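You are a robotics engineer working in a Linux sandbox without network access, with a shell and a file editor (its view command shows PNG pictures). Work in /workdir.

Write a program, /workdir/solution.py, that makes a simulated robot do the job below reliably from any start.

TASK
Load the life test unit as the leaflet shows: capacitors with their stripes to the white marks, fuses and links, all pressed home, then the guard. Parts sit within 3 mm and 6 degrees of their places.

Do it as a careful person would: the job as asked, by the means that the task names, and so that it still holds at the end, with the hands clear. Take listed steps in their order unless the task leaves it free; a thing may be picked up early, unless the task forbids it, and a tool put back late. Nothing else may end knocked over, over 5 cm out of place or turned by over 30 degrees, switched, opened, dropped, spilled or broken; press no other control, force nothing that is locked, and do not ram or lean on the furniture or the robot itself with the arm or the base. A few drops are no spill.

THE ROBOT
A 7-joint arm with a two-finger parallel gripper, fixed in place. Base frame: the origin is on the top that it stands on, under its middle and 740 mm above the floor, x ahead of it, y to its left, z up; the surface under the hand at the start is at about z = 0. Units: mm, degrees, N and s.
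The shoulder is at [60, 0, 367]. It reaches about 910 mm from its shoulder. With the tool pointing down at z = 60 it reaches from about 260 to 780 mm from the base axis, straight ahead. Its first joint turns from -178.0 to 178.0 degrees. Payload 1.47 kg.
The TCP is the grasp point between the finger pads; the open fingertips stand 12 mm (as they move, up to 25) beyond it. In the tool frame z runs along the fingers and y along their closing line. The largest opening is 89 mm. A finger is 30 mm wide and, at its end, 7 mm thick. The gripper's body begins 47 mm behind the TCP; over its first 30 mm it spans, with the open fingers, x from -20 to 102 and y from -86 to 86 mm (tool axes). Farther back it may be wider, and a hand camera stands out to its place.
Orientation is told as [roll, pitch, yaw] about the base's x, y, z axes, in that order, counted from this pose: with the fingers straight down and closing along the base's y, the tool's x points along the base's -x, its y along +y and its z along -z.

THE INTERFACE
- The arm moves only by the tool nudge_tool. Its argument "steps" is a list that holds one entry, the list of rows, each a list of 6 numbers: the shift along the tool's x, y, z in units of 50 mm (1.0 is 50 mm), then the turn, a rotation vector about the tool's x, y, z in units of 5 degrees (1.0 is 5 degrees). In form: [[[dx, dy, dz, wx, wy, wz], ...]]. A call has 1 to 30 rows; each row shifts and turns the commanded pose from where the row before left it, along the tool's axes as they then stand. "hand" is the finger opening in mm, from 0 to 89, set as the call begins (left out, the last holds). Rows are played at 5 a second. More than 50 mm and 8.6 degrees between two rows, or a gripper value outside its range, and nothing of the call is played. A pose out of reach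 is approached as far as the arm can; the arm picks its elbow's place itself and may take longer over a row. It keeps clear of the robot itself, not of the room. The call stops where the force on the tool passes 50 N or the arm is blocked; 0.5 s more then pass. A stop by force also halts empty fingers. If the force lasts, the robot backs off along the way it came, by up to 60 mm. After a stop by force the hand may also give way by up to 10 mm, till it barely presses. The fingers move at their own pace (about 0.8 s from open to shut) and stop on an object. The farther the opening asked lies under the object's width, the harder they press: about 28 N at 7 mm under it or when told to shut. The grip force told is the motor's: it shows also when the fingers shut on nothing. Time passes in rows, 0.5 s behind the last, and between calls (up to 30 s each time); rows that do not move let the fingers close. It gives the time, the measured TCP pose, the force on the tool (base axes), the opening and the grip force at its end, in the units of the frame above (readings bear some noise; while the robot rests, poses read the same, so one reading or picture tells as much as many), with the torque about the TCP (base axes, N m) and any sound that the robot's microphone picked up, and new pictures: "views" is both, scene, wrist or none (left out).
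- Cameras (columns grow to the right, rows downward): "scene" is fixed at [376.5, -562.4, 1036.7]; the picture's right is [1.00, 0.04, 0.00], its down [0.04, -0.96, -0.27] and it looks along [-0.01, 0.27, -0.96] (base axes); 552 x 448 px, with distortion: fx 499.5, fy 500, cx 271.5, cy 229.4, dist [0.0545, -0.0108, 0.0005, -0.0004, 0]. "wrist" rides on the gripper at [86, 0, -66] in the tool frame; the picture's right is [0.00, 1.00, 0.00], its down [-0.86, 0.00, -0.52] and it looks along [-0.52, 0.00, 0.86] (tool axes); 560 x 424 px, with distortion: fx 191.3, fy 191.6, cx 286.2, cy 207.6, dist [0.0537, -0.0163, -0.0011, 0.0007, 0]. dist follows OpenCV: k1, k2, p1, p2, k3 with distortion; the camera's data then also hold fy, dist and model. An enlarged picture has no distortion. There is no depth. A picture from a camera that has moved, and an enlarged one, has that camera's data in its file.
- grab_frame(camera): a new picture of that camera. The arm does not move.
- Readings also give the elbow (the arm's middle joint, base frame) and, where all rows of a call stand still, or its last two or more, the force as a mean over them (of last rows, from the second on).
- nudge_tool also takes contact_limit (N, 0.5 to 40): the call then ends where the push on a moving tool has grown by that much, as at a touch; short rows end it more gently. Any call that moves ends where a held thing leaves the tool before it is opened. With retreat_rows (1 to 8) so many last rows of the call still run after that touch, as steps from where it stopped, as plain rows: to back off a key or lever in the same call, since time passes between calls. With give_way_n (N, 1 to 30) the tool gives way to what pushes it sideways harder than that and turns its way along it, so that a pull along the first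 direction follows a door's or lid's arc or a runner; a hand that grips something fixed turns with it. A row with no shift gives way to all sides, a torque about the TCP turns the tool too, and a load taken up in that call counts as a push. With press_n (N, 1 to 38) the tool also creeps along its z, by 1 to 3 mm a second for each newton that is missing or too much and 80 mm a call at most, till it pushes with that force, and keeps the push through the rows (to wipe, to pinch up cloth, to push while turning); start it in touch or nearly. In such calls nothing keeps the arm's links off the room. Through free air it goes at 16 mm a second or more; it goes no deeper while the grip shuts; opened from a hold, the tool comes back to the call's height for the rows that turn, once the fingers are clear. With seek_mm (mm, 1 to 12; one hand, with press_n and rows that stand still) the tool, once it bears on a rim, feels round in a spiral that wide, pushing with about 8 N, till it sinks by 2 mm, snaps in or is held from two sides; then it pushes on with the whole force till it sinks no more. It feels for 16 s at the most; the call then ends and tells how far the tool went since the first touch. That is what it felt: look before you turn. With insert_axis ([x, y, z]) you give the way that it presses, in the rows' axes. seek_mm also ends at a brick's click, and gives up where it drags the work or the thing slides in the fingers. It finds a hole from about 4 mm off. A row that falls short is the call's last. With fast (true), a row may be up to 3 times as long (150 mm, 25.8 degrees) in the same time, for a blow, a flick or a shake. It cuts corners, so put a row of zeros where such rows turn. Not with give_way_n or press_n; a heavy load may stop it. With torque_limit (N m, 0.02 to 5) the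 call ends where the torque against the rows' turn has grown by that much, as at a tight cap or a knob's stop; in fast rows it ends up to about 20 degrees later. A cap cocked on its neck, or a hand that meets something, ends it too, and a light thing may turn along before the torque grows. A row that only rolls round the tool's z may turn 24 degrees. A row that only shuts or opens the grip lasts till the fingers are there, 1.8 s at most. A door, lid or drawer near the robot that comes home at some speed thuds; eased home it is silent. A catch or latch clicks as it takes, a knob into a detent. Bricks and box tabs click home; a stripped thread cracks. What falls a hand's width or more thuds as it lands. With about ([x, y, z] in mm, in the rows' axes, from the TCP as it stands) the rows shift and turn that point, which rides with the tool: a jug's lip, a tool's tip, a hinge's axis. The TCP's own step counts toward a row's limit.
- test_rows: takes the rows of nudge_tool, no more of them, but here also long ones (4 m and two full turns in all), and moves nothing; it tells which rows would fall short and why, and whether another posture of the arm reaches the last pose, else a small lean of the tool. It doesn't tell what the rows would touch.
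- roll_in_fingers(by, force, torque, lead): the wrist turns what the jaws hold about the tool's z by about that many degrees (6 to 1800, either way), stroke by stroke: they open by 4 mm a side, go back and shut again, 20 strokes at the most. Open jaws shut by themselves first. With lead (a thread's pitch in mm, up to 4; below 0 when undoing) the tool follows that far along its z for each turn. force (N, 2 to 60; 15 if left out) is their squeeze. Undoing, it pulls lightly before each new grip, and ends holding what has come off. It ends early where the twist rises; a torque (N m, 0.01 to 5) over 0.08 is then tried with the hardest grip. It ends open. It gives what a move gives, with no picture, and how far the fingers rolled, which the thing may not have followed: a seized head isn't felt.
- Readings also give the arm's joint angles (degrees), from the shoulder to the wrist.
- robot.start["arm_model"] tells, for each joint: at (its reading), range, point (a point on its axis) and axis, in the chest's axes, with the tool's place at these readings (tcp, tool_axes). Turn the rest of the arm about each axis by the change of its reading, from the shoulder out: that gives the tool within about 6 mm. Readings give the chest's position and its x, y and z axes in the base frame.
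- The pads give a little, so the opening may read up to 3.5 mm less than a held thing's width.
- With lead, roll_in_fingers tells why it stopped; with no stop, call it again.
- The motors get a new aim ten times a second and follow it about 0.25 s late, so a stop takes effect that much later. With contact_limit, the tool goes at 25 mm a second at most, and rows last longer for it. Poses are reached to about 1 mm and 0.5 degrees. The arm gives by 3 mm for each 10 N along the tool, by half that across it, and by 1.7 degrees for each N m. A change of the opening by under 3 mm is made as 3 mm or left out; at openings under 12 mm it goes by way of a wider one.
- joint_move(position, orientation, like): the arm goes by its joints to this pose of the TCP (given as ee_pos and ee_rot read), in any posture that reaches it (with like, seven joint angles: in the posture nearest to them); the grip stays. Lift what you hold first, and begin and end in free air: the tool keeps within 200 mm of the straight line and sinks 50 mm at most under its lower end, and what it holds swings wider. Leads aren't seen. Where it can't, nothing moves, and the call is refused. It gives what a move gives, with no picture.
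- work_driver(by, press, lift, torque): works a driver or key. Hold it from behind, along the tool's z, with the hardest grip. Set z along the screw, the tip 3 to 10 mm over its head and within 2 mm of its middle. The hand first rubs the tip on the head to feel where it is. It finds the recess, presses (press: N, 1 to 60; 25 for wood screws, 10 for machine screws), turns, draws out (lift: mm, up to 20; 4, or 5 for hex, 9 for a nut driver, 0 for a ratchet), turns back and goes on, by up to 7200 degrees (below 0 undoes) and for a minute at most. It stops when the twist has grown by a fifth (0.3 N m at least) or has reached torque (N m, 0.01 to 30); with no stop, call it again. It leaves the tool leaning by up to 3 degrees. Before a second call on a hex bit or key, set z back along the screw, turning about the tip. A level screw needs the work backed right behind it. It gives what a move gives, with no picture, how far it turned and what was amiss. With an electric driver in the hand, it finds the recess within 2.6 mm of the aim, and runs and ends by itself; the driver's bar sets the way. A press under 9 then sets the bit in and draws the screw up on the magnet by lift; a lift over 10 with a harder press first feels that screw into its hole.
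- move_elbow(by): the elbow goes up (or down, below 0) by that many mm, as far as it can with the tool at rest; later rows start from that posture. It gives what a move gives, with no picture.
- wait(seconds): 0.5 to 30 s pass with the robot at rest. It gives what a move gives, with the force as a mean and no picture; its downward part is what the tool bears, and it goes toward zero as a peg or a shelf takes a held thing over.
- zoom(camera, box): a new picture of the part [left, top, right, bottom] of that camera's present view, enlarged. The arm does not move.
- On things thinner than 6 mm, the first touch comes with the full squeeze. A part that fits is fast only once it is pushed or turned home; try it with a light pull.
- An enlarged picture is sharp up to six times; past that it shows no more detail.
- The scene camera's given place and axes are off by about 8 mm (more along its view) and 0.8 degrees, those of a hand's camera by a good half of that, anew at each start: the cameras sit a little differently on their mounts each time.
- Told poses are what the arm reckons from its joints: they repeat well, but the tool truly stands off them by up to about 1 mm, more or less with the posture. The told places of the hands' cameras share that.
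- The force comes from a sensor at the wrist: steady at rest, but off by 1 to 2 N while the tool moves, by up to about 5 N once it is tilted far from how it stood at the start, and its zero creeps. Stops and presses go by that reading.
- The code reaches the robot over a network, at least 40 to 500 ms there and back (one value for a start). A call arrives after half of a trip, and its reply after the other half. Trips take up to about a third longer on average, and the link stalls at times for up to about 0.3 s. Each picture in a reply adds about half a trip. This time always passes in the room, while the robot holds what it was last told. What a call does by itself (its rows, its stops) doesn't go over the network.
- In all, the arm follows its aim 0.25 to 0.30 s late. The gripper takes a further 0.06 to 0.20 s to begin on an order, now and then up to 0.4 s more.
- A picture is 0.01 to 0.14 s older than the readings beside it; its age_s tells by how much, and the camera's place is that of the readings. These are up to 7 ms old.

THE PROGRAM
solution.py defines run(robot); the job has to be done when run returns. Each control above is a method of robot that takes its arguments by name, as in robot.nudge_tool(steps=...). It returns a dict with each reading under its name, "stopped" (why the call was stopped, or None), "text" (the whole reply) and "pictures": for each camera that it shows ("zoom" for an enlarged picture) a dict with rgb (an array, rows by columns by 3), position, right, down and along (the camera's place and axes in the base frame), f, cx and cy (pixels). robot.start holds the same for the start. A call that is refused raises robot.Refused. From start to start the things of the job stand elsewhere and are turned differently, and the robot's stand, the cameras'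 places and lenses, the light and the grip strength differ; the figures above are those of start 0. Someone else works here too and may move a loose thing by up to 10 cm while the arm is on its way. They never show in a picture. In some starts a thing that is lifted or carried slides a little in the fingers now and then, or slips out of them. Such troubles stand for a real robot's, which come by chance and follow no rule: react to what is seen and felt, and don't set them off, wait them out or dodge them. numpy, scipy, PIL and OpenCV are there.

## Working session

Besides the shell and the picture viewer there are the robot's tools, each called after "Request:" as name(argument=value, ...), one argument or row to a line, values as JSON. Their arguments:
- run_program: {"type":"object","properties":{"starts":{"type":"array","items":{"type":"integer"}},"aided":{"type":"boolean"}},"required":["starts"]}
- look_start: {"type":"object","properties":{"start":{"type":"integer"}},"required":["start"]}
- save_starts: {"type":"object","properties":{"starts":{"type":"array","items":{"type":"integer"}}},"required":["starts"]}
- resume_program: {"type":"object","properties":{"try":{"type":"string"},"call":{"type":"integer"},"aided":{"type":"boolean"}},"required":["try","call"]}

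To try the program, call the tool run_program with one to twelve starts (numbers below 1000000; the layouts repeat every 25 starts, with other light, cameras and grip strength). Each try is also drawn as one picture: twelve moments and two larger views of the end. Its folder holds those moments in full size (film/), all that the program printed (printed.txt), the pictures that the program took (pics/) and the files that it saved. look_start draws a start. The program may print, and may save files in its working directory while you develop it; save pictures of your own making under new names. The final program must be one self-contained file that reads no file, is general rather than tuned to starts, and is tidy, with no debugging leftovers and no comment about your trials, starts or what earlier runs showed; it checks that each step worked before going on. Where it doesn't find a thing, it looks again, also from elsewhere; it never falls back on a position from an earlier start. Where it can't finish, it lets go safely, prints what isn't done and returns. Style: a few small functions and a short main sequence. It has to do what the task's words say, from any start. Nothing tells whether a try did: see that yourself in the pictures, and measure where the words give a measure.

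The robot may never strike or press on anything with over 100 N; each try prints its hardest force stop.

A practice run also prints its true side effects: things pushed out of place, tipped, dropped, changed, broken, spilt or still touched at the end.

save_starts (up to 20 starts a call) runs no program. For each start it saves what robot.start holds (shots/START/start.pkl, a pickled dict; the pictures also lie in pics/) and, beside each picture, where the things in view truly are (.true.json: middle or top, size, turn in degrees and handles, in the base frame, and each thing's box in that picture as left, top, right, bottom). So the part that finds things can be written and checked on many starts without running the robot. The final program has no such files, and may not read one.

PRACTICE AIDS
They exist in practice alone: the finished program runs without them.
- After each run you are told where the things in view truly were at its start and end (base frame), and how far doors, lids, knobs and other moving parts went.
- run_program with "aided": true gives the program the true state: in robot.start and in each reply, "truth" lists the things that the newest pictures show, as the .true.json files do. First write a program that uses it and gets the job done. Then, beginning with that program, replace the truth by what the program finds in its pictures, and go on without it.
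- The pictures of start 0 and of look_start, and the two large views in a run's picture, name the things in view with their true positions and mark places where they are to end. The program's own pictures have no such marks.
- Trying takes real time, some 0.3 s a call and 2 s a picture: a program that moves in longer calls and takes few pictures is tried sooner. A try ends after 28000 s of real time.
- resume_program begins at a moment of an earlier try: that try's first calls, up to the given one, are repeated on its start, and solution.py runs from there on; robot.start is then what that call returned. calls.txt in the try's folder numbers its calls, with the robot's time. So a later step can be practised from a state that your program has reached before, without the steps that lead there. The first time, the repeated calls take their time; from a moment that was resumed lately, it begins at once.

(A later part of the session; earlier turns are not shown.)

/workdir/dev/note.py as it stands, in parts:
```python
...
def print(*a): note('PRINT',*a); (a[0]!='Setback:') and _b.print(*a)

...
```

```bash
cd /workdir; cat > dev/sb.py <<'E'
import sys,glob,re
for d in sorted(glob.glob(f'/workdir/runs/{sys.argv[1]}_start*')):
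    L=open(d+'/log.txt').read().split('\n'); print('==',d.split('/')[-1],L[-2][:60]); cur='';ts=[]
    for i,l in enumerate(L):
        if '=====' in l: cur=l.split()[4]; ts.append(l.split()[0][1:])
        if 'SETBACK' in l or 'STOPPED' in l or 'SOUND' in l or 'posture differs' in l: print('  ',i+1,cur,' '.join(l.split()[:2]),' '.join(l.split()[3:])[:150])
    print('   times',' '.join(ts))
E
python dev/sb.py 026
```

```text
== 026_start100 t1356 c778 cpu175  END wall 2237.94
   2 set_up t13 c6 posture differs [-52. 4. -14. 132. 34. 50. 148.] [-64. 3. -2. 133. 33. 49. 148.]
   3 set_up t45 c27 posture differs [-24. 2. -10. 118. -6. 67. -86.] [-34. 2. 1. 118. -7. 67. -86.]
   9 set_up t119 c69 posture differs [-47. 0. 18. 154. -8. 33. -23.] [-27. 1. -2. 154. -7. 33. -23.]
   24 0 t209 c119 STOPPED nudge_tool stopped in row 4: the held thing left the tool; the commanded pose is now the measured one
   26 0 t210 c120 SETBACK the part has slipped out
   42 0 t324 c181 posture differs [ -74. -1. 52. 165. 2. 16. -128.] [ -88. -1. 66. 165. 2. 16. -129.]
   53 0 t363 c204 posture differs [-48. -3. 15. 142. 1. 41. -79.] [-34. -2. -0. 142. -0. 41. -78.]
   143 2 t666 c381 STOPPED nudge_tool stopped in row 3: the force on the tool passed its limit at 50 N (the readings are from after the stop); the commanded pose is now 
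   208 4 t901 c519 posture differs [-60. -1. 38. 165. 0. 15. 37.] [-75. -1. 53. 165. 1. 16. 36.]
   237 5 t990 c576 SETBACK no brown capacitor is there
   239 5 t1037 c603 posture differs [-54. 1. -22. 150. 21. 60. -89.] [-75. 1. -1. 150. 21. 60. -89.]
   281 6 t1198 c691 STOPPED nudge_tool stopped in row 4: the held thing left the tool; the commanded pose is now the measured one
   283 6 t1200 c692 SETBACK the part has slipped out
   292 6 t1277 c733 STOPPED nudge_tool stopped in row 4: the held thing left the tool; the commanded pose is now the measured one
   294 6 t1278 c734 SETBACK the part has slipped out
   296 6 t1300 c749 posture differs [-37. 0. -13. 125. 3. 58. 37.] [-51. 1. 1. 125. 3. 57. 38.]
   304 6 t1351 c775 STOPPED nudge_tool stopped in row 4: the held thing left the tool; the commanded pose is now the measured one
   306 6 t1352 c776 SETBACK the part has slipped out
   times 0 182 392 540 718 842 967 1173
== 026_start101 t1820 c1134 cpu198  END wall 2752.49
   8 set_up t113 c72 posture differs [ 13. 4. 8. 146. 25. 59. -85.] [ 22. 4. -1. 146. 25. 59. -85.]
   29 0 t222 c137 posture differs [ 22. -4. -10. 143. -6. 41. -13.] [ 14. -4. -2. 143. -5. 41. -14.]
   71 1 t366 c227 STOPPED nudge_tool stopped in row 4: the held thing left the tool; the commanded pose is now the measured one
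   73 1 t368 c228 SETBACK the part has slipped out
   75 1 t414 c255 posture differs [ -65. -1. -8. 159. 24. 58. -119.] [ -73. -1. 1. 159. 24. 58. -119.]
   145 3 t626 c394 SETBACK joint_move was refused: it found no way there; nothing moved
   146 3 t634 c397 posture differs [ -0. -2. 15. 130. 2. 51. 102.] [ 14. -2. 0. 131. 1. 51. 103.]
   148 3 t648 c409 posture differs [ 11. -4. -11. 131. 4. 53. 88.] [ 1. -4. -0. 131. 5. 53. 87.]
   298 5 t1180 c737 STOPPED nudge_tool stopped in row 3: the force on the tool passed its limit at 50 N (the readings are from after the stop); the commanded pose is now 
   325 6 t1270 c799 posture differs [-10. 2. -6. 140. 11. 59. 26.] [-19. 2. 3. 140. 10. 59. 27.]
   403 8 t1536 c968 posture differs [ 25. 0. -9. 127. -0. 55. 74.] [ 15. 0. -0. 127. -0. 55. 74.]
   437 9 t1633 c1034 SETBACK the goal of the move is not in free air
   449 9 t1718 c1081 SETBACK the goal of the move is not in free air
   461 9 t1799 c1128 SETBACK the goal of the move is not in free air
   times 0 166 292 498 617 895 1021 1223 1355 1492 1612
== 026_start102 t2253 c1461 cpu304  END wall 3340.93
   2 set_up t42 c27 posture differs [ -35. 3. -13. 113. 8. 70. -110.] [ -50. 3. 1. 113. 7. 70. -110.]
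   10 set_up t121 c79 posture differs [ -24. 2. -20. 150. -56. 31. -110.] [ -47. 2. 2. 150. -56. 32. -110.]
   31 0 t224 c141 posture differs [-48. 0. 2. 160. 26. 30. 34.] [-37. -0. -9. 161. 26. 30. 35.]
   172 4 t708 c444 posture differs [ 23. 9. -18. 154. 17. -16. -37.] [ 16. 9. -9. 153. 25. -15. -45.]
   183 4 t762 c474 posture differs [-31. -1. -10. 126. 0. 55. 123.] [-42. -1. 0. 126. 0. 55. 123.]
   206 5 t818 c510 posture differs [-172. 21. 148. 156. -163. -12. -31.] [-170. 21. 149. 156. -170. -12. -21.]
   217 5 t878 c543 posture differs [ -2. 0. -20. 164. 1. 15. 66.] [ 8. 0. -30. 165. 0. 15. 67.]
   399 cover t1486 c948 SETBACK the guard does not go down between its tabs
   417 cover t1606 c1021 SETBACK the guard does not sit in its place
   437 cover t1823 c1168 posture differs [ 25. -1. 10. 146. 84. 2. 57.] [ 35. -1. 0. 146. 82. 2. 59.]
   442 cover t1836 c1177 SETBACK the guard is not to be found
   460 cover t2006 c1296 SETBACK the guard is not to be found
   475 cover t2165 c1403 posture differs [ 58. -3. -14. 149. 72. 8. 46.] [ 47. -2. -3. 149. 74. 8. 45.]
   478 cover t2184 c1416 posture differs [-26. 3. -12. 116. -4. 67. -37.] [-36. 3. -2. 116. -4. 67. -36.]
   485 cover t2243 c1455 posture differs [ 7. -1. -19. 153. -76. 5. -52.] [-18. -1. 6. 153. -77. 4. -51.]
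   486 cover t2245 c1456 posture differs [ -58. 2. -1. 156. -139. -51. -33.] [ -69. 3. 10. 156. -139. -51. -32.]
   490 cover t2248 c1459 SETBACK the guard is not to be found
   times 0 162 287 404 544 683 811 934 1061 1177 1300 1367 1437
== 026_start104 t2009 c1297 cpu229  END wall 3642.26
   4 set_up t81 c51 posture differs [ -1. 0. -22. 147. 20. 53. -128.] [ -25. 0. 2. 147. 20. 53. -128.]
   138 3 t617 c389 posture differs [ 49. -0. 7. 127. 62. 3. -18.] [ 59. -0. -3. 127. 61. 3. -17.]
   178 4 t753 c477 STOPPED joint_move the held thing left the tool; the commanded pose is now the measured one
   180 4 t753 c477 SETBACK the arm was stopped on its way: the held thing left the tool; the commanded pose is now the measured one
   182 4 t793 c504 posture differs [ -5. -0. -19. 154. 22. 49. -44.] [-22. -0. -1. 154. 22. 49. -45.]
   191 4 t803 c514 SETBACK joint_move was refused: it found no way there; nothing moved
   233 4 t990 c630 posture differs [ 14. -2. -9. 130. -2. 52. -85.] [ 5. -3. -0. 131. -1. 52. -85.]
   259 5 t1070 c678 posture differs [ 33. 2. 13. 150. -1. 28. 107.] [ 46. 2. -0. 150. -0. 27. 106.]
   305 6 t1244 c786 SETBACK the grip is not on the part
   355 7 t1454 c924 SETBACK the part has slipped out
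   505 cover t1978 c1279 posture differs [ -8. 5. 14. 151. -53. 4. -122.] [ 1. 5. 5. 151. -51. 4. -123.]
   times 0 203 325 447 570 733 1059 1226 1414 1624 1741 1809 1940
== 026_start107 t2401 c1232 cpu224  END wall 3181.77
   2 set_up t54 c30 posture differs [ -21. 4. 10. 110. 11. 68. -105.] [ -11. 4. 0. 111. 12. 68. -106.]
   3 set_up t74 c39 posture differs [-16. 2. -8. 135. 20. 64. -13.] [-24. 2. 0. 135. 20. 63. -12.]
   14 set_up t177 c91 posture differs [-42. 6. -5. 137. 10. 48. -28.] [-51. 6. 3. 137. 10. 48. -28.]
   36 0 t307 c155 posture differs [-15. 17. -27. 118. 110. -12. -60.] [-15. 18. -29. 116. 120. -12. -70.]
   106 1 t605 c302 STOPPED nudge_tool stopped in row 3: the force on the tool passed its limit at 50 N (the readings are from after the stop); the commanded pose is now 
   179 3 t922 c462 SETBACK no brown capacitor is there
   260 4 t1313 c662 SETBACK the part in the fingers can't be made out
   times 0 217 458 667 903 1224 1783 1978 2067 2223
== 026_start109 t1649 c1156 cpu188  END wall 2530.95
   2 set_up t17 c12 posture differs [-39. -4. 5. 142. -18. 38. -20.] [-29. -4. -5. 142. -19. 38. -19.]
   3 set_up t35 c27 posture differs [-24. 1. -9. 118. -7. 66. -86.] [-34. 2. 1. 117. -7. 67. -86.]
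   68 1 t336 c231 posture differs [-84. 0. 62. 164. -0. 16. -67.] [-106. 2. 82. 164. -7. 16. -62.]
   87 1 t387 c267 STOPPED nudge_tool stopped in row 3: the force on the tool passed its limit at 50 N (the readings are from after the stop); the commanded pose is now 
   111 2 t438 c310 SETBACK joint_move was refused: it found no way there; nothing moved
   333 7 t1212 c846 posture differs [ 6. 20. -34. 140. -19. -7. -38.] [ 8. 20. -34. 141. -6. -7. -48.]
   times 0 153 281 425 594 701 932 1043 1151 1261 1371 1484 1586
== 026_start112 t1646 c996 cpu139  END wall 3465.65
   2 set_up t48 c28 posture differs [-22. 3. -10. 116. -6. 67. -85.] [-32. 3. 0. 117. -7. 67. -84.]
   9 set_up t132 c76 posture differs [ -14. -2. 16. 147. -15. 47. -104.] [ 0. -1. 1. 147. -15. 47. -104.]
   30 0 t246 c140 posture differs [-31. 0. 9. 164. 0. 16. 38.] [-23. -0. 1. 164. 1. 16. 37.]
   190 5 t822 c481 posture differs [-90. -1. -15. 160. 38. 63. 38.] [-101. -1. -4. 160. 38. 63. 38.]
   204 5 t882 c517 posture differs [-88. -1. 66. 164. 2. 16. -9.] [-96. -1. 75. 164. 2. 16. -9.]
   274 7 t1118 c665 posture differs [-35. -3. -18. 115. 22. 74. 72.] [-45. -3. -9. 115. 23. 74. 71.]
   300 8 t1186 c710 SETBACK no orange fuse is there
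   times 0 182 308 434 564 679 816 943 1045 1169 1375 1450 1574
== 026_start116 t1728 c1088 cpu184  END wall 3551.82
   2 set_up t17 c9 posture differs [ 4. -5. -8. 155. 66. 21. -29.] [ -5. -5. 1. 155. 66. 22. -30.]
   3 set_up t60 c39 posture differs [-41. 3. -13. 137. 6. 66. -60.] [-51. 3. -2. 137. 6. 66. -59.]
   11 set_up t126 c81 posture differs [ 16. 2. 11. 154. -21. 61. -99.] [ 26. 1. 1. 154. -20. 61. -100.]
   13 set_up t130 c84 posture differs [ 14. 4. 10. 150. -26. 50. -101.] [ 24. 4. 1. 151. -26. 49. -102.]
   16 set_up t150 c96 posture differs [-24. -4. 6. 150. 10. 50. -53.] [-16. -5. -2. 151. 10. 49. -52.]
   389 9 t1471 c922 posture differs [-126. 96. 112. 164. -43. 66. -40.] [-123. 105. 110. 163. -50. 73. -35.]
   421 10 t1585 c996 posture differs [ -6. -0. -13. 145. 22. 57. -37.] [-16. -1. -2. 145. 23. 56. -37.]
   447 cover t1673 c1055 posture differs [-18. -3. 12. 133. 13. 49. -15.] [-10. -3. 4. 133. 12. 49. -14.]
   times 0 164 284 419 633 803 974 1137 1255 1336 1459 1541 1660
== 026_start121 t1352 c900 cpu130  END wall 2870.25
   4 set_up t72 c48 posture differs [ 33. -2. -17. 149. -11. 54. -26.] [ 19. -2. -3. 149. -11. 54. -26.]
   5 set_up t76 c51 posture differs [-26. -1. -10. 150. 18. 60. -80.] [-34. -1. -1. 150. 18. 60. -81.]
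   8 set_up t90 c60 posture differs [ 28. -2. 12. 144. -6. 41. -106.] [ 40. -2. 1. 144. -7. 41. -105.]
   10 set_up t98 c66 posture differs [ 25. 3. 6. 142. 14. 53. -61.] [ 34. 3. -3. 142. 14. 53. -61.]
   92 2 t405 c261 posture differs [-26. -2. -16. 160. 29. 64. 14.] [-36. -1. -6. 160. 29. 65. 14.]
   143 3 t590 c379 posture differs [ 47. -0. -16. 165. -0. 15. -104.] [ 61. -0. -30. 165. 1. 15. -104.]
   177 4 t702 c454 posture differs [ 12. 0. 20. 164. -1. 16. 2.] [ 31. 0. -0. 164. -0. 16. 1.]
   times 0 154 274 399 512 644 762 882 954 1028 1151 1218 1286
== 026_start123 t2401 c1291 cpu208  END wall 4852.37
   21 0 t231 c122 posture differs [ -5. 15. -18. 143. 81. -10. 15.] [-10. 15. -13. 141. 88. -11. 7.]
   47 0 t344 c180 STOPPED nudge_tool stopped in row 3: the force on the tool passed its limit at 50 N (the readings are from after the stop); the commanded pose is now 
   71 1 t437 c229 posture differs [-12. 4. 13. 133. -28. 82. -26.] [ -4. 4. 5. 133. -27. 82. -26.]
   78 1 t472 c246 posture differs [-25. 0. 3. 164. -2. 15. -82.] [-52. 0. 29. 164. -2. 15. -81.]
   83 1 t497 c259 posture differs [ -34. 1. 12. 164. -1. 15. -112.] [ -22. 1. 0. 164. 0. 15. -113.]
   114 2 t630 c330 posture differs [-31. 0. 8. 164. 1. 16. -54.] [-52. 0. 29. 164. 0. 16. -53.]
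   282 5 t1304 c691 SETBACK the hand met something: stopped in row 1: the force on the tool changed by as much as was asked; the commanded pose now lies on the row's line
   283 5 t1319 c698 posture differs [ -3. 1. 7. 98. 49. -36. -0.] [ 19. 1. -15. 98. 49. -36. 1.]
   286 5 t1368 c720 posture differs [-33. 1. -17. 124. 4. 58. 38.] [-51. 1. 1. 124. 3. 58. 38.]
   287 5 t1396 c732 posture differs [-22. -2. -9. 154. 46. 29. 58.] [-32. -2. 1. 153. 47. 29. 58.]
   304 5 t1476 c774 posture differs [-18. 2. 14. 142. -19. 55. -40.] [ -1. 1. -3. 142. -18. 55. -41.]
   307 5 t1485 c777 posture differs [-36. -5. -9. 134. -3. 47. -74.] [-45. -5. -1. 134. -2. 48. -75.]
   462 8 t1961 c1051 SETBACK the grip is not on the part
   times 0 203 407 563 701 839 1203 1562 1658 1945 2185 2282 2373
```

```bash
cd /workdir; ls; ls src dev | head -100; wc -l src/*.py; ls runs | tail -30
```

```text
dev
pics
runs
shots
solution.py
src
start0
dev:
a.png
b.png
ba.py
base.py
cols.pkl
e1.py
e10.py
e11.py
e2.py
e3.py
e4.py
e5.py
e6.py
e7.py
e8.py
e9.py
ed.py
fits.pkl
he3.npy
kits.pkl
lib.py
m0.png
m1.png
mk.sh
mont.py
none1.py
none2.py
note.py
ns.py
pk.py
res.py
sb.py
sheet.py
sim.out
sim.py
src_020
t.py
t2.py
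t3.py
t4.py
t5.py
t6.py
t7.py
tf.py
tp.py
ts.py
ut.py

src:
a_geometry.py
b_things.py
c_arm.py
d_camera.py
e_bench.py
f_fit.py
g_plan.py
h_bench.py
i_work.py
j_job.py
  126 src/a_geometry.py
   74 src/b_things.py
  253 src/c_arm.py
  144 src/d_camera.py
  214 src/e_bench.py
  239 src/f_fit.py
  155 src/g_plan.py
  160 src/h_bench.py
  308 src/i_work.py
  238 src/j_job.py
 1911 total
017_start0
018_start0
019_start0
020_start1
020_start23
020_start3
020_start4
021_start1
021_start12
021_start2
021_start21
021_start23
021_start4
021_start7
021_start9
022_start21
023_start21
024_start23
025_start0
025_start23
026_start100
026_start101
026_start102
026_start104
026_start107
026_start109
026_start112
026_start116
026_start121
026_start123
```

```bash
cd /workdir; cat src/a_geometry.py src/b_things.py src/c_arm.py
```

```text
"""Load the life test unit: capacitors, fuses, links, then the guard.

All lengths are in mm. Poses are 4 x 4 matrices; most helpers also take stacks of them.
"""
from collections import namedtuple
from contextlib import suppress
from copy import copy
from functools import cache

import cv2
import numpy as np
from scipy.optimize import least_squares
from scipy.spatial import ConvexHull
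from scipy.spatial.transform import Rotation


class Setback(Exception):
    """A step did not work; the caller may look again and try anew."""


class Moved(Setback):
    """The part is not quite where it was measured."""


# ---------------------------------------------------------------- poses and solids

DOWN = np.diag([-1.0, 1.0, -1.0])
UP = np.array([0.0, 0.0, 1.0])
RANDOM = np.random.default_rng(0)


def pose(R=np.eye(3), p=(0, 0, 0)):
    R, p = np.asarray(R, float), np.asarray(p, float)
    T = np.zeros(np.broadcast_shapes(R.shape[:-2], p.shape[:-1]) + (4, 4))
    T[..., :3, :3], T[..., :3, 3], T[..., 3, 3] = R, p, 1
    return T


def shift(x=0.0, y=0.0, z=0.0):
    return pose(p=np.stack(np.broadcast_arrays(x, y, z), -1))


def rotation(vector):
    vector = np.asarray(vector, float)
    return Rotation.from_rotvec(vector.reshape(-1, 3)).as_matrix().reshape(vector.shape + (3,))


def turn(axis, degrees):
    return pose(rotation(np.radians(degrees)[..., None] * np.eye(3)["xyz".index(axis)]))


def twist(v):
    """The pose for a shift (mm) and a rotation vector (degrees)."""
    return pose(rotation(np.radians(v[..., 3:])), v[..., :3])


def untwist(T):
    vector = Rotation.from_matrix(T[..., :3, :3].reshape(-1, 3, 3)).as_rotvec(degrees=True)
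    return np.concatenate([T[..., :3, 3], vector.reshape(T.shape[:-2] + (3,))], -1)


def inverse(T):
    R = np.swapaxes(T[..., :3, :3], -1, -2)
    return pose(R, -(R @ T[..., :3, 3:])[..., 0])


def apply(T, points):
    """Carry n x 3 points by one pose, or by each of a stack of poses."""
    return np.asarray(points, float) @ np.swapaxes(T[..., :3, :3], -1, -2) + T[..., None, :3, 3]


def flat(x, y, yaw, z=0.0):
    return shift(x, y, z) @ turn("z", yaw)


def heading(T):
    return np.degrees(np.arctan2(T[..., 1, 0], T[..., 0, 0]))


def norm(v):
    return np.sqrt((np.asarray(v, float) ** 2).sum(-1))


def apart(A, B):
    """Distance (mm) and angle (degrees) between two poses."""
    d = untwist(inverse(A) @ B)
    return norm(d[..., :3]), norm(d[..., 3:])


def grid(*axes):
    return np.stack(np.meshgrid(*axes, indexing="ij"), -1).reshape(-1, len(axes)).astype(float)


def circle(radius, z, degrees=np.arange(0, 360, 11.25)):
    a = np.radians(degrees)
    return np.c_[radius * np.sin(a), -radius * np.cos(a), z + 0 * a]


Solid = namedtuple("Solid", "pose half round")


def block(frame, x, y, length, width, low, high, round=False):
    """An upright box, or a cylinder, in the given frame."""
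    return Solid(frame @ shift(x, y, (low + high) / 2), np.array([length, width, high - low]) / 2, round)


def distance(solid, points):
    q = (points - solid.pose[:3, 3]) @ solid.pose[:3, :3]
    if solid.round:
        q = np.stack([np.hypot(q[..., 0], q[..., 1]), q[..., 2]], -1)
    q = np.abs(q) - solid.half[int(solid.round):]
    return norm(np.maximum(q, 0)) + np.minimum(q.max(-1), 0)


def clearance(centres, radii, solids, far=40.0):
    """The least gap between each set of spheres and the solids, counted up to `far`."""
    sets = centres.reshape((-1,) + centres.shape[-2:])
    gap = np.full(len(sets), far)
    middle = sets.mean(1)
    reach = (norm(sets - middle[:, None]) + radii).max(1)
    for solid in solids:
        near = np.flatnonzero(distance(solid, middle) - reach < gap)
        gap[near] = np.minimum(gap[near], (distance(solid, sets[near]) - radii).min(-1))
    return gap.reshape(centres.shape[:-2])


# ---------------------------------------------------------------- the things of the job

# A part's frame lies in the middle of its body: z up as fitted, x across, the stripe towards -y.
Kind = namedtuple("Kind", "colour family size pin_length bevel")
BLUE = Kind("blue", "capacitor", (30, 30, 40), 6, 1.3)
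BROWN = Kind("brown", "capacitor", (25, 25, 32), 6, 1.3)
YELLOW = Kind("yellow", "fuse", (28.8, 8.8, 20.8), 11.2, 1.0)
RED = Kind("red", "fuse", (28.8, 8.8, 20.8), 11.2, 1.0)
ORANGE = Kind("orange", "fuse", (28.8, 8.8, 20.8), 11.2, 1.0)
LINK = Kind("white", "link", (30, 11.2, 22), 12, 2.0)
GUARD = Kind("red", "guard", (50, 13, 23), 0, 1.3)
KINDS = [GUARD, BLUE, BROWN, YELLOW, RED, ORANGE, LINK]

# The sockets in the leaflet's order: kind, place on the unit, height of the seat above the table.
Socket = namedtuple("Socket", "kind x y z")
SOCKETS = [Socket(BLUE, -58, 56, 36), Socket(BROWN, 0, 56, 36), Socket(BLUE, 58, 56, 36),
           Socket(BROWN, -58, 6, 36), Socket(BLUE, 0, 6, 36), Socket(BROWN, 58, 6, 36),
           Socket(YELLOW, -58, -48, 42), Socket(RED, 0, -48, 42), Socket(ORANGE, 58, -48, 42),
           Socket(LINK, -29, -82, 42), Socket(LINK, 29, -82, 42)]
BOARD_TOP, PCB_TOP, COLLAR_TOP, TAB_TOP, RING_TOP, SLOT_TOP = 12.0, 36.0, 47.0, 47.0, 20.0, 25.0
RINGS = [(-295, -30, 32), (-235, -30, 27), (-175, -30, 32), (-295, 60, 27), (-235, 60, 32), (-175, 60, 27)]
SLOTS = [(175, -25, 36, 13), (235, -25, 36, 13), (295, -25, 36, 13), (190, -80, 35, 16), (260, -80, 35, 16)]
GUARD_DROP, GUARD_Y = 60.5, 31
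LEAFLET_SIZE, LEAFLET_LEAN = (420, 305), 30

ROOM = [block(np.eye(4), 0, 0, 4000, 4000, -200, 0)]
CLUTTER = [block(np.eye(4), 0, 0, 4000, 4000, -200, 62)]
STAND = [block(np.eye(4), 0, 45, 280, 352, 75, 100), block(np.eye(4), 0, 0, 214, 214, 0, 75, True),
         block(np.eye(4), 60, 0, 130, 130, 100, 420, True), block(np.eye(4), -80, 165, 110, 110, 100, 1500, True)]


def name_of(kind):
    return f"{kind.colour} {kind.family}" if kind.family in ("capacitor", "fuse") else kind.family


def kit_solids(kit):
    return ([block(kit, 0, 0, 700, 320, 0, BOARD_TOP)]
            + [block(kit, x, y, d, d, 0, RING_TOP, True) for x, y, d in RINGS]
            + [block(kit, x, y, a, b, 0, SLOT_TOP) for x, y, a, b in SLOTS])


def unit_solids(unit):
    solids = [block(unit, 0, 0, 230, 200, 0, PCB_TOP)]
    for kind, x, y, z in SOCKETS:
        if kind.family == "capacitor":
            solids.append(block(unit, x, y, kind.size[0] + 8, kind.size[0] + 8, 0, COLLAR_TOP, True))
        else:
            solids.append(block(unit, x, y, 37, 18, 0, z))
    for sx, sy in grid([-1, 1], [-1, 1]):
        solids += [block(unit, 84 * sx, GUARD_Y + 56.5 * sy, 17, 6, 0, TAB_TOP),
                   block(unit, 98 * sx, GUARD_Y + 40 * sy, 6, 17, 0, TAB_TOP)]
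    return solids


def leaflet_solids(foot):
    """`foot` lies at the middle of the leaflet's lower edge, with y towards its back."""
    width, height = LEAFLET_SIZE
    return [block(foot @ turn("x", -LEAFLET_LEAN), 0, 60, width + 20, 126, -20, height + 8)]


def part_solids(kind, T):
    width, depth, height = kind.size
    if kind is GUARD:
        return [block(T, 0, 0, width, depth, -12, 12), block(T, 0, 0, 190, 108, -GUARD_DROP, -11)]
    pins = (12, 12) if kind.family == "capacitor" else (24, 4)
    return [block(T, 0, 0, width, depth, -height / 2, height / 2, kind.family == "capacitor"),
            block(T, 0, 0, *pins, -height / 2 - kind.pin_length, -height / 2)]


def seat(unit, socket):
    """The pose of a part that is pressed home in this socket."""
    return unit @ shift(socket.x, socket.y, socket.z + socket.kind.size[2] / 2)


# ---------------------------------------------------------------- the arm and its hand

def fingertip(opening):
    """How far the fingertips stand beyond the TCP; they swing on 55 mm links."""
    return np.sqrt(55.0 ** 2 - (opening / 2 - 9) ** 2) - 29.3


def finger_spheres(opening, shut_to=None):
    """Spheres (x, y, z, radius) that cover both fingers while they shut from one opening to another."""
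    spheres = []
    for width in {opening, opening if shut_to is None else shut_to}:
        pad = [(x, y, z, 1.5) for x, y, z in grid(np.linspace(-14.5, 14.5, 7), [1.5, 5.5], [-1.5, -6])]
        back = [(x, 7, z, 7) for x, z in grid([-9, 0, 9], [-17, -26, -35, -46])]
        edge = [(x, y, z, 2) for x, y, z in grid([-14, 14], [2, 12], [-12, -19, -27, -37])]
        link = [(0, 14 + 7.5 * i, -47 - 6.5 * i, 8) for i in range(5)]
        finger = np.array(pad + back + edge + link) + [0, width / 2, fingertip(width), 0]
        spheres += [finger, finger * [1, -1, 1, 1]]
    return np.concatenate(spheres)


PALM = np.array([(x * (14 + 0.12 * (-59 - z)), y, z, 13) for x, y, z in
                 grid([-1, 1], [-39, -20, 0, 20, 39], [-59, -78, -98, -120, -142])]
                + [(-47, y, z, 8) for y, z in grid([-9, 9], [-87, -98, -110])]
                + [(0, 0, -168, 48), (0, -44, -162, 12), (93, 0, -84, 21), (72, 0, -101, 9), (57, 0, -113, 9)])


def hand_spheres(opening, shut_to=None):
    return np.concatenate([finger_spheres(opening, shut_to), PALM])


def gap_of(spheres, T, solids):
    return clearance(apply(T, spheres[:, :3]), spheres[:, 3], solids)


class Arm:
    """Kinematics from robot.start['arm_model']; joint angles are in degrees."""

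    def __init__(self, start):
        model = start["arm_model"]
        chest = pose(np.transpose(start["chest axes"]), start["chest position"])
        self.zero, self.limits = np.array(model["at"]), np.array(model["range"]).T
        self.points = apply(chest, model["point"])
        self.axes = np.array(model["axis"]) @ chest[:3, :3].T
        self.axes /= norm(self.axes)[:, None]
        self.tool = tool_pose(start)
        shoulder, _, _, elbow, wrist, _, flange = self.points
        fore = self.axes[4] * np.sign(self.axes[4] @ (elbow - wrist))
        back = self.axes[6] * np.sign(self.axes[6] @ (flange - self.tool[:3, 3]))
        self.links = ([(2, shoulder + (elbow - shoulder) * s, 65) for s in (0.45, 0.7, 1)]
                      + [(3, (elbow + wrist + 240 * fore) / 2, 62)]
                      + [(4, wrist + s * fore, 50) for s in (240, 180, 120, 60)] + [(4, wrist, 52)]
                      + [(5, flange + s * back, 47) for s in (50, 90, 125)] + [(4, wrist - 62 * self.axes[5], 44)])
        self.radii = np.array([link[2] for link in self.links], float)

    def chain(self, q):
        """The motion of each link since the start, for a stack of postures."""
        R = rotation(np.radians(q - self.zero)[..., None] * self.axes)
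        steps = pose(R, self.points - (R @ self.points[..., None])[..., 0])
        for i in range(1, 7):
            steps[:, i] = steps[:, i - 1] @ steps[:, i]
        return steps

    def forward(self, q):
        return self.chain(q)[:, 6] @ self.tool

    def solve(self, targets, q, rounds=45):
        """Damped least squares from the postures q; also tells which of them arrived."""
        q = np.array(q, float)
        low, high = self.limits[0] + 5, self.limits[1] - 5
        low[3], high[3] = 24, 167
        for step in range(rounds + 1):
            chain = self.chain(q)
            T = chain[:, 6] @ self.tool
            spin = untwist(targets @ inverse(T))[:, 3:]
            error = np.concatenate([targets[..., :3, 3] - T[:, :3, 3], 4 * spin], 1)
            if step == rounds or norm(error).max() < 0.1:
                break
            axes = (chain[..., :3, :3] @ self.axes[..., None])[..., 0]
            points = (chain[..., :3, :3] @ self.points[..., None])[..., 0] + chain[..., :3, 3]
            J = np.concatenate([np.radians(np.cross(axes, T[:, None, :3, 3] - points)), 4 * axes], 2)
            J[((q <= low) & ((J @ error[..., None])[..., 0] < 0)) | ((q >= high) & ((J @ error[..., None])[..., 0] > 0))] = 0
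            change = (J @ np.linalg.solve(np.swapaxes(J, 1, 2) @ J + 0.05 * np.eye(6), error[..., None]))[..., 0]
            q += change / np.maximum(1, np.abs(change).max(1, keepdims=True) / 25)
            if step < rounds // 2 and rounds > 20:
                q[:, ::2] = (q[:, ::2] + 180) % 360 - 180
                q[:, 1::2] = np.clip(q[:, 1::2], low[1::2], high[1::2])
            else:
                q = np.clip(q, low, high)
        return q, norm(error) < 1.0

    def room(self, q, solids):
        """The least gap between the arm's links and the solids, its stand or its own hand."""
        chain = self.chain(q)
        centres = np.stack([apply(chain[:, i], [c])[:, 0] for i, c, _ in self.links], 1)
        palm = apply(chain[:, 6] @ self.tool, [(0, 0, -100), (93, 0, -84), (0, 0, -10), (0, 0, -230)])
        own = norm(palm[:, :, None] - centres[:, None, :4]) - self.radii[:4] - np.array([60, 25, 50, 50])[:, None]
        camera = norm(palm[:, 1:2] - centres[:, 4:9]) - self.radii[4:9] - 22
        return np.min([clearance(centres[:, 1:], self.radii[1:], solids + STAND), own.min((1, 2)), camera.min(1)], 0)

    def postures(self, targets, solids, near):
        """For each target the handiest clear posture, and its cost (infinite where there is none)."""
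        seeds = np.array([(-0.7 * a, 25, a, 105, b, c, 0) for a, b, c in
                          [(0, 0, 50), (0, 80, 70), (0, -80, 70), (0, 0, -30), (0, 0, 130),
                           (60, -40, 70), (-60, 40, 70), (0, 170, 40)]], float)
        wrist = apply(targets, [(0, 0, -250)])[:, 0] - self.points[0]
        q = np.tile(np.vstack([seeds, near]), (len(targets), 1, 1))
        q[:, :-1, 0] += np.degrees(np.arctan2(wrist[:, 1], wrist[:, 0]))[:, None]
        q, each = q.reshape(-1, 7), np.repeat(targets, q.shape[1], 0)
        q[:, 6] = (q[:, 6] + heading(inverse(self.forward(q)) @ each) + 180) % 360 - 180
        q, arrived = self.solve(each, q)
        room = self.room(q, solids)
        margin = np.minimum(q - self.limits[0], self.limits[1] - q)
        cost = (np.abs(q - near).max(1) / 150 + np.abs(q[:, 2]) / 90 + (np.maximum(25 - margin, 0) / 12).sum(1)
                + (40 - room) / 15 + np.maximum(50 - q[:, 3], 0) / 15 + np.maximum(np.abs(q[:, 4]) - 120, 0) / 60)
        cost = np.where(arrived & (room > 6), cost, np.inf).reshape(len(targets), -1)
        best = cost.argmin(1)
        return q.reshape(len(targets), -1, 7)[np.arange(len(targets)), best], cost.min(1)

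    def route(self, start, goal, spheres, solids):
        """Postures to pass so that straight runs of the joints keep clear; the goal comes last."""
        def gaps(q):
            return np.minimum(self.room(q, solids), gap_of(spheres, self.forward(q), solids + STAND))

        def clear(a, b):
            steps = np.linspace(0, 1, int(np.abs(b - a).max() / 2.5) + 3)[:, None]
            q = a + (b - a) * steps
            ends = norm(self.forward(q)[:, None, :3, 3] - places)
            return (gaps(q) > np.minimum(22, (slack + 0.2 * ends).min(1))).all()

        places = self.forward(np.array([start, goal]))[:, :3, 3]
        slack = np.minimum(gaps(np.array([start, goal])), 22) - 4
        if slack[1] < -5:
            raise Setback("the goal of the move is not in free air")
        if clear(start, goal):
            return [goal]
        ends = np.array([start, goal])
        lifted = [self.solve(shift(z=rise) @ self.forward(ends), ends, 20)[0] for rise in (60, 140, 240)]
        firsts, lasts = [start] + [q[0] for q in lifted], [goal] + [q[1] for q in lifted]
        pairs = sorted(((i, j) for i in range(4) for j in range(4)), key=sum)[1:]
        for i, j in pairs:
            if clear(firsts[i], lasts[j]) and clear(start, firsts[i]) and clear(lasts[j], goal):
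                return [firsts[i]][:i] + [lasts[j]][:j] + [goal]
        vias = (start + goal) / 2 + RANDOM.normal(size=(300, 7)) * [30, 25, 30, 25, 50, 35, 20] + [0, -20, 0, -10, 0, 0, 0]
        vias = np.clip(vias, self.limits[0] + 25, self.limits[1] - 25)
        for via in vias[gaps(vias) > 39][:25]:
            ups = [next((i for i in range(4) if clear(q[i], via) and clear(q[0], q[i])), None) for q in (firsts, lasts)]
            if None not in ups:
                return [firsts[ups[0]]][:ups[0]] + [via] + [lasts[ups[1]]][:ups[1]] + [goal]
        raise Setback("no clear way for the arm")


def tool_pose(reading):
    return pose(Rotation.from_euler("xyz", reading["ee_rot"], degrees=True).as_matrix() @ DOWN, reading["ee_pos"])


class Hand:
    """The robot's controls, in terms of poses."""

    def __init__(self, robot):
        self.robot, self.reading, self.arm = robot, robot.start, Arm(robot.start)
        self.aim, self.load = self.pose, np.zeros((0, 4))

    def call(self, control, **arguments):
        try:
            reply = getattr(self.robot, control)(**arguments)
        except self.robot.Refused as refusal:
            raise Setback(f"{control} was refused: {refusal}") from None
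        if "ee_pos" in reply:
            self.reading = reply
        return reply

    @property
    def pose(self):
        return tool_pose(self.reading)

    @property
    def joints(self):
        return np.array(self.reading["joint angles"])

    @property
    def width(self):
        return self.reading["width"]

    @property
    def wrench(self):
        return np.r_[self.reading["ft_force"], self.reading["wrist_torque"]]

    def rest(self):
        self.call("wait", seconds=0.5)
        return self.wrench

    def grip(self, opening):
        self.call("nudge_tool", steps=[[[0] * 6]], hand=float(opening))

    def step(self, target):
        """Move the aim a little, whatever the force, and stay there for a steady reading."""
        row = untwist(inverse(self.aim) @ target) / [50, 50, 50, 5, 5, 5]
        stopped = self.call("nudge_tool", steps=[[row.tolist()] + [[0] * 6] * 2])["stopped"]
        self.aim = self.pose if stopped else target
        return stopped

    def line(self, target, pace=20.0, **options):
        """Go straight to the target by `pace` mm a row; tells why it stopped, if it did."""
        way = untwist(inverse(self.aim) @ target)
        count = int(max(norm(way[:3]) / pace, norm(way[3:]) / 5)) + 1
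        shifts = way[:3] / count @ rotation(np.radians(way[3:]) * np.arange(count)[:, None] / count)
        rows = np.c_[shifts / 50, np.tile(way[3:] / count / 5, (count, 1))].tolist()
        for first in range(0, count, 30):
            stopped = self.call("nudge_tool", steps=[rows[first:first + 30]], **options)["stopped"]
            if stopped:
                self.aim = self.pose
                return stopped
        self.aim = target
        return None

    def travel(self, target, solids, posture=None):
        """Go by the joints to a pose in free air, round whatever is in the way."""
        if posture is None:
            (posture,), (cost,) = self.arm.postures(target[None], solids, self.joints)
            if not np.isfinite(cost):
                raise Setback("the pose is out of reach")
        spheres = np.concatenate([hand_spheres(self.width), self.load])
        for via in self.arm.route(self.joints, posture, spheres, solids):
            for q in self.legs(self.joints, via):
                self.swing(q, target if np.array_equal(q, posture) else None)

    def swing(self, q, target=None, splits=3):
        """One joint_move; where it is refused, the same way is tried in halves."""
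        T = self.arm.forward(q[None])[0] if target is None else target
        angles = Rotation.from_matrix(T[:3, :3] @ DOWN).as_euler("xyz", degrees=True)
        try:
            reply = self.call("joint_move", position=T[:3, 3].tolist(), orientation=angles.tolist(), like=q.tolist())
        except Setback as setback:
            note("refused", setback, self.joints.round(), q.round(), self.pose, T)
            if not splits:
                raise
            self.swing((self.joints + q) / 2, None, splits - 1)
            return self.swing(q, target, splits - 1)
        self.aim = self.pose if reply["stopped"] else T
        if reply["stopped"]:
            raise Setback(f"the arm was stopped on its way: {reply['stopped']}")
        if np.abs(self.joints - q).max() > 8: note("posture differs", self.joints.round(), q.round())

    def legs(self, a, b):
        """Split a run of the joints till each piece is nearly straight, as joint_move wants it."""
        steps = np.linspace(0, 1, 11)[:, None]
        way = self.arm.forward(a + (b - a) * steps)[:, :3, 3]
        bulge = norm(way - (way[0] + (way[-1] - way[0]) * steps)).max()
        if bulge < 130 and way[:, 2].min() > min(way[0, 2], way[-1, 2]) - 30:
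            return [b]
        return self.legs(a, (a + b) / 2) + self.legs((a + b) / 2, b)
```

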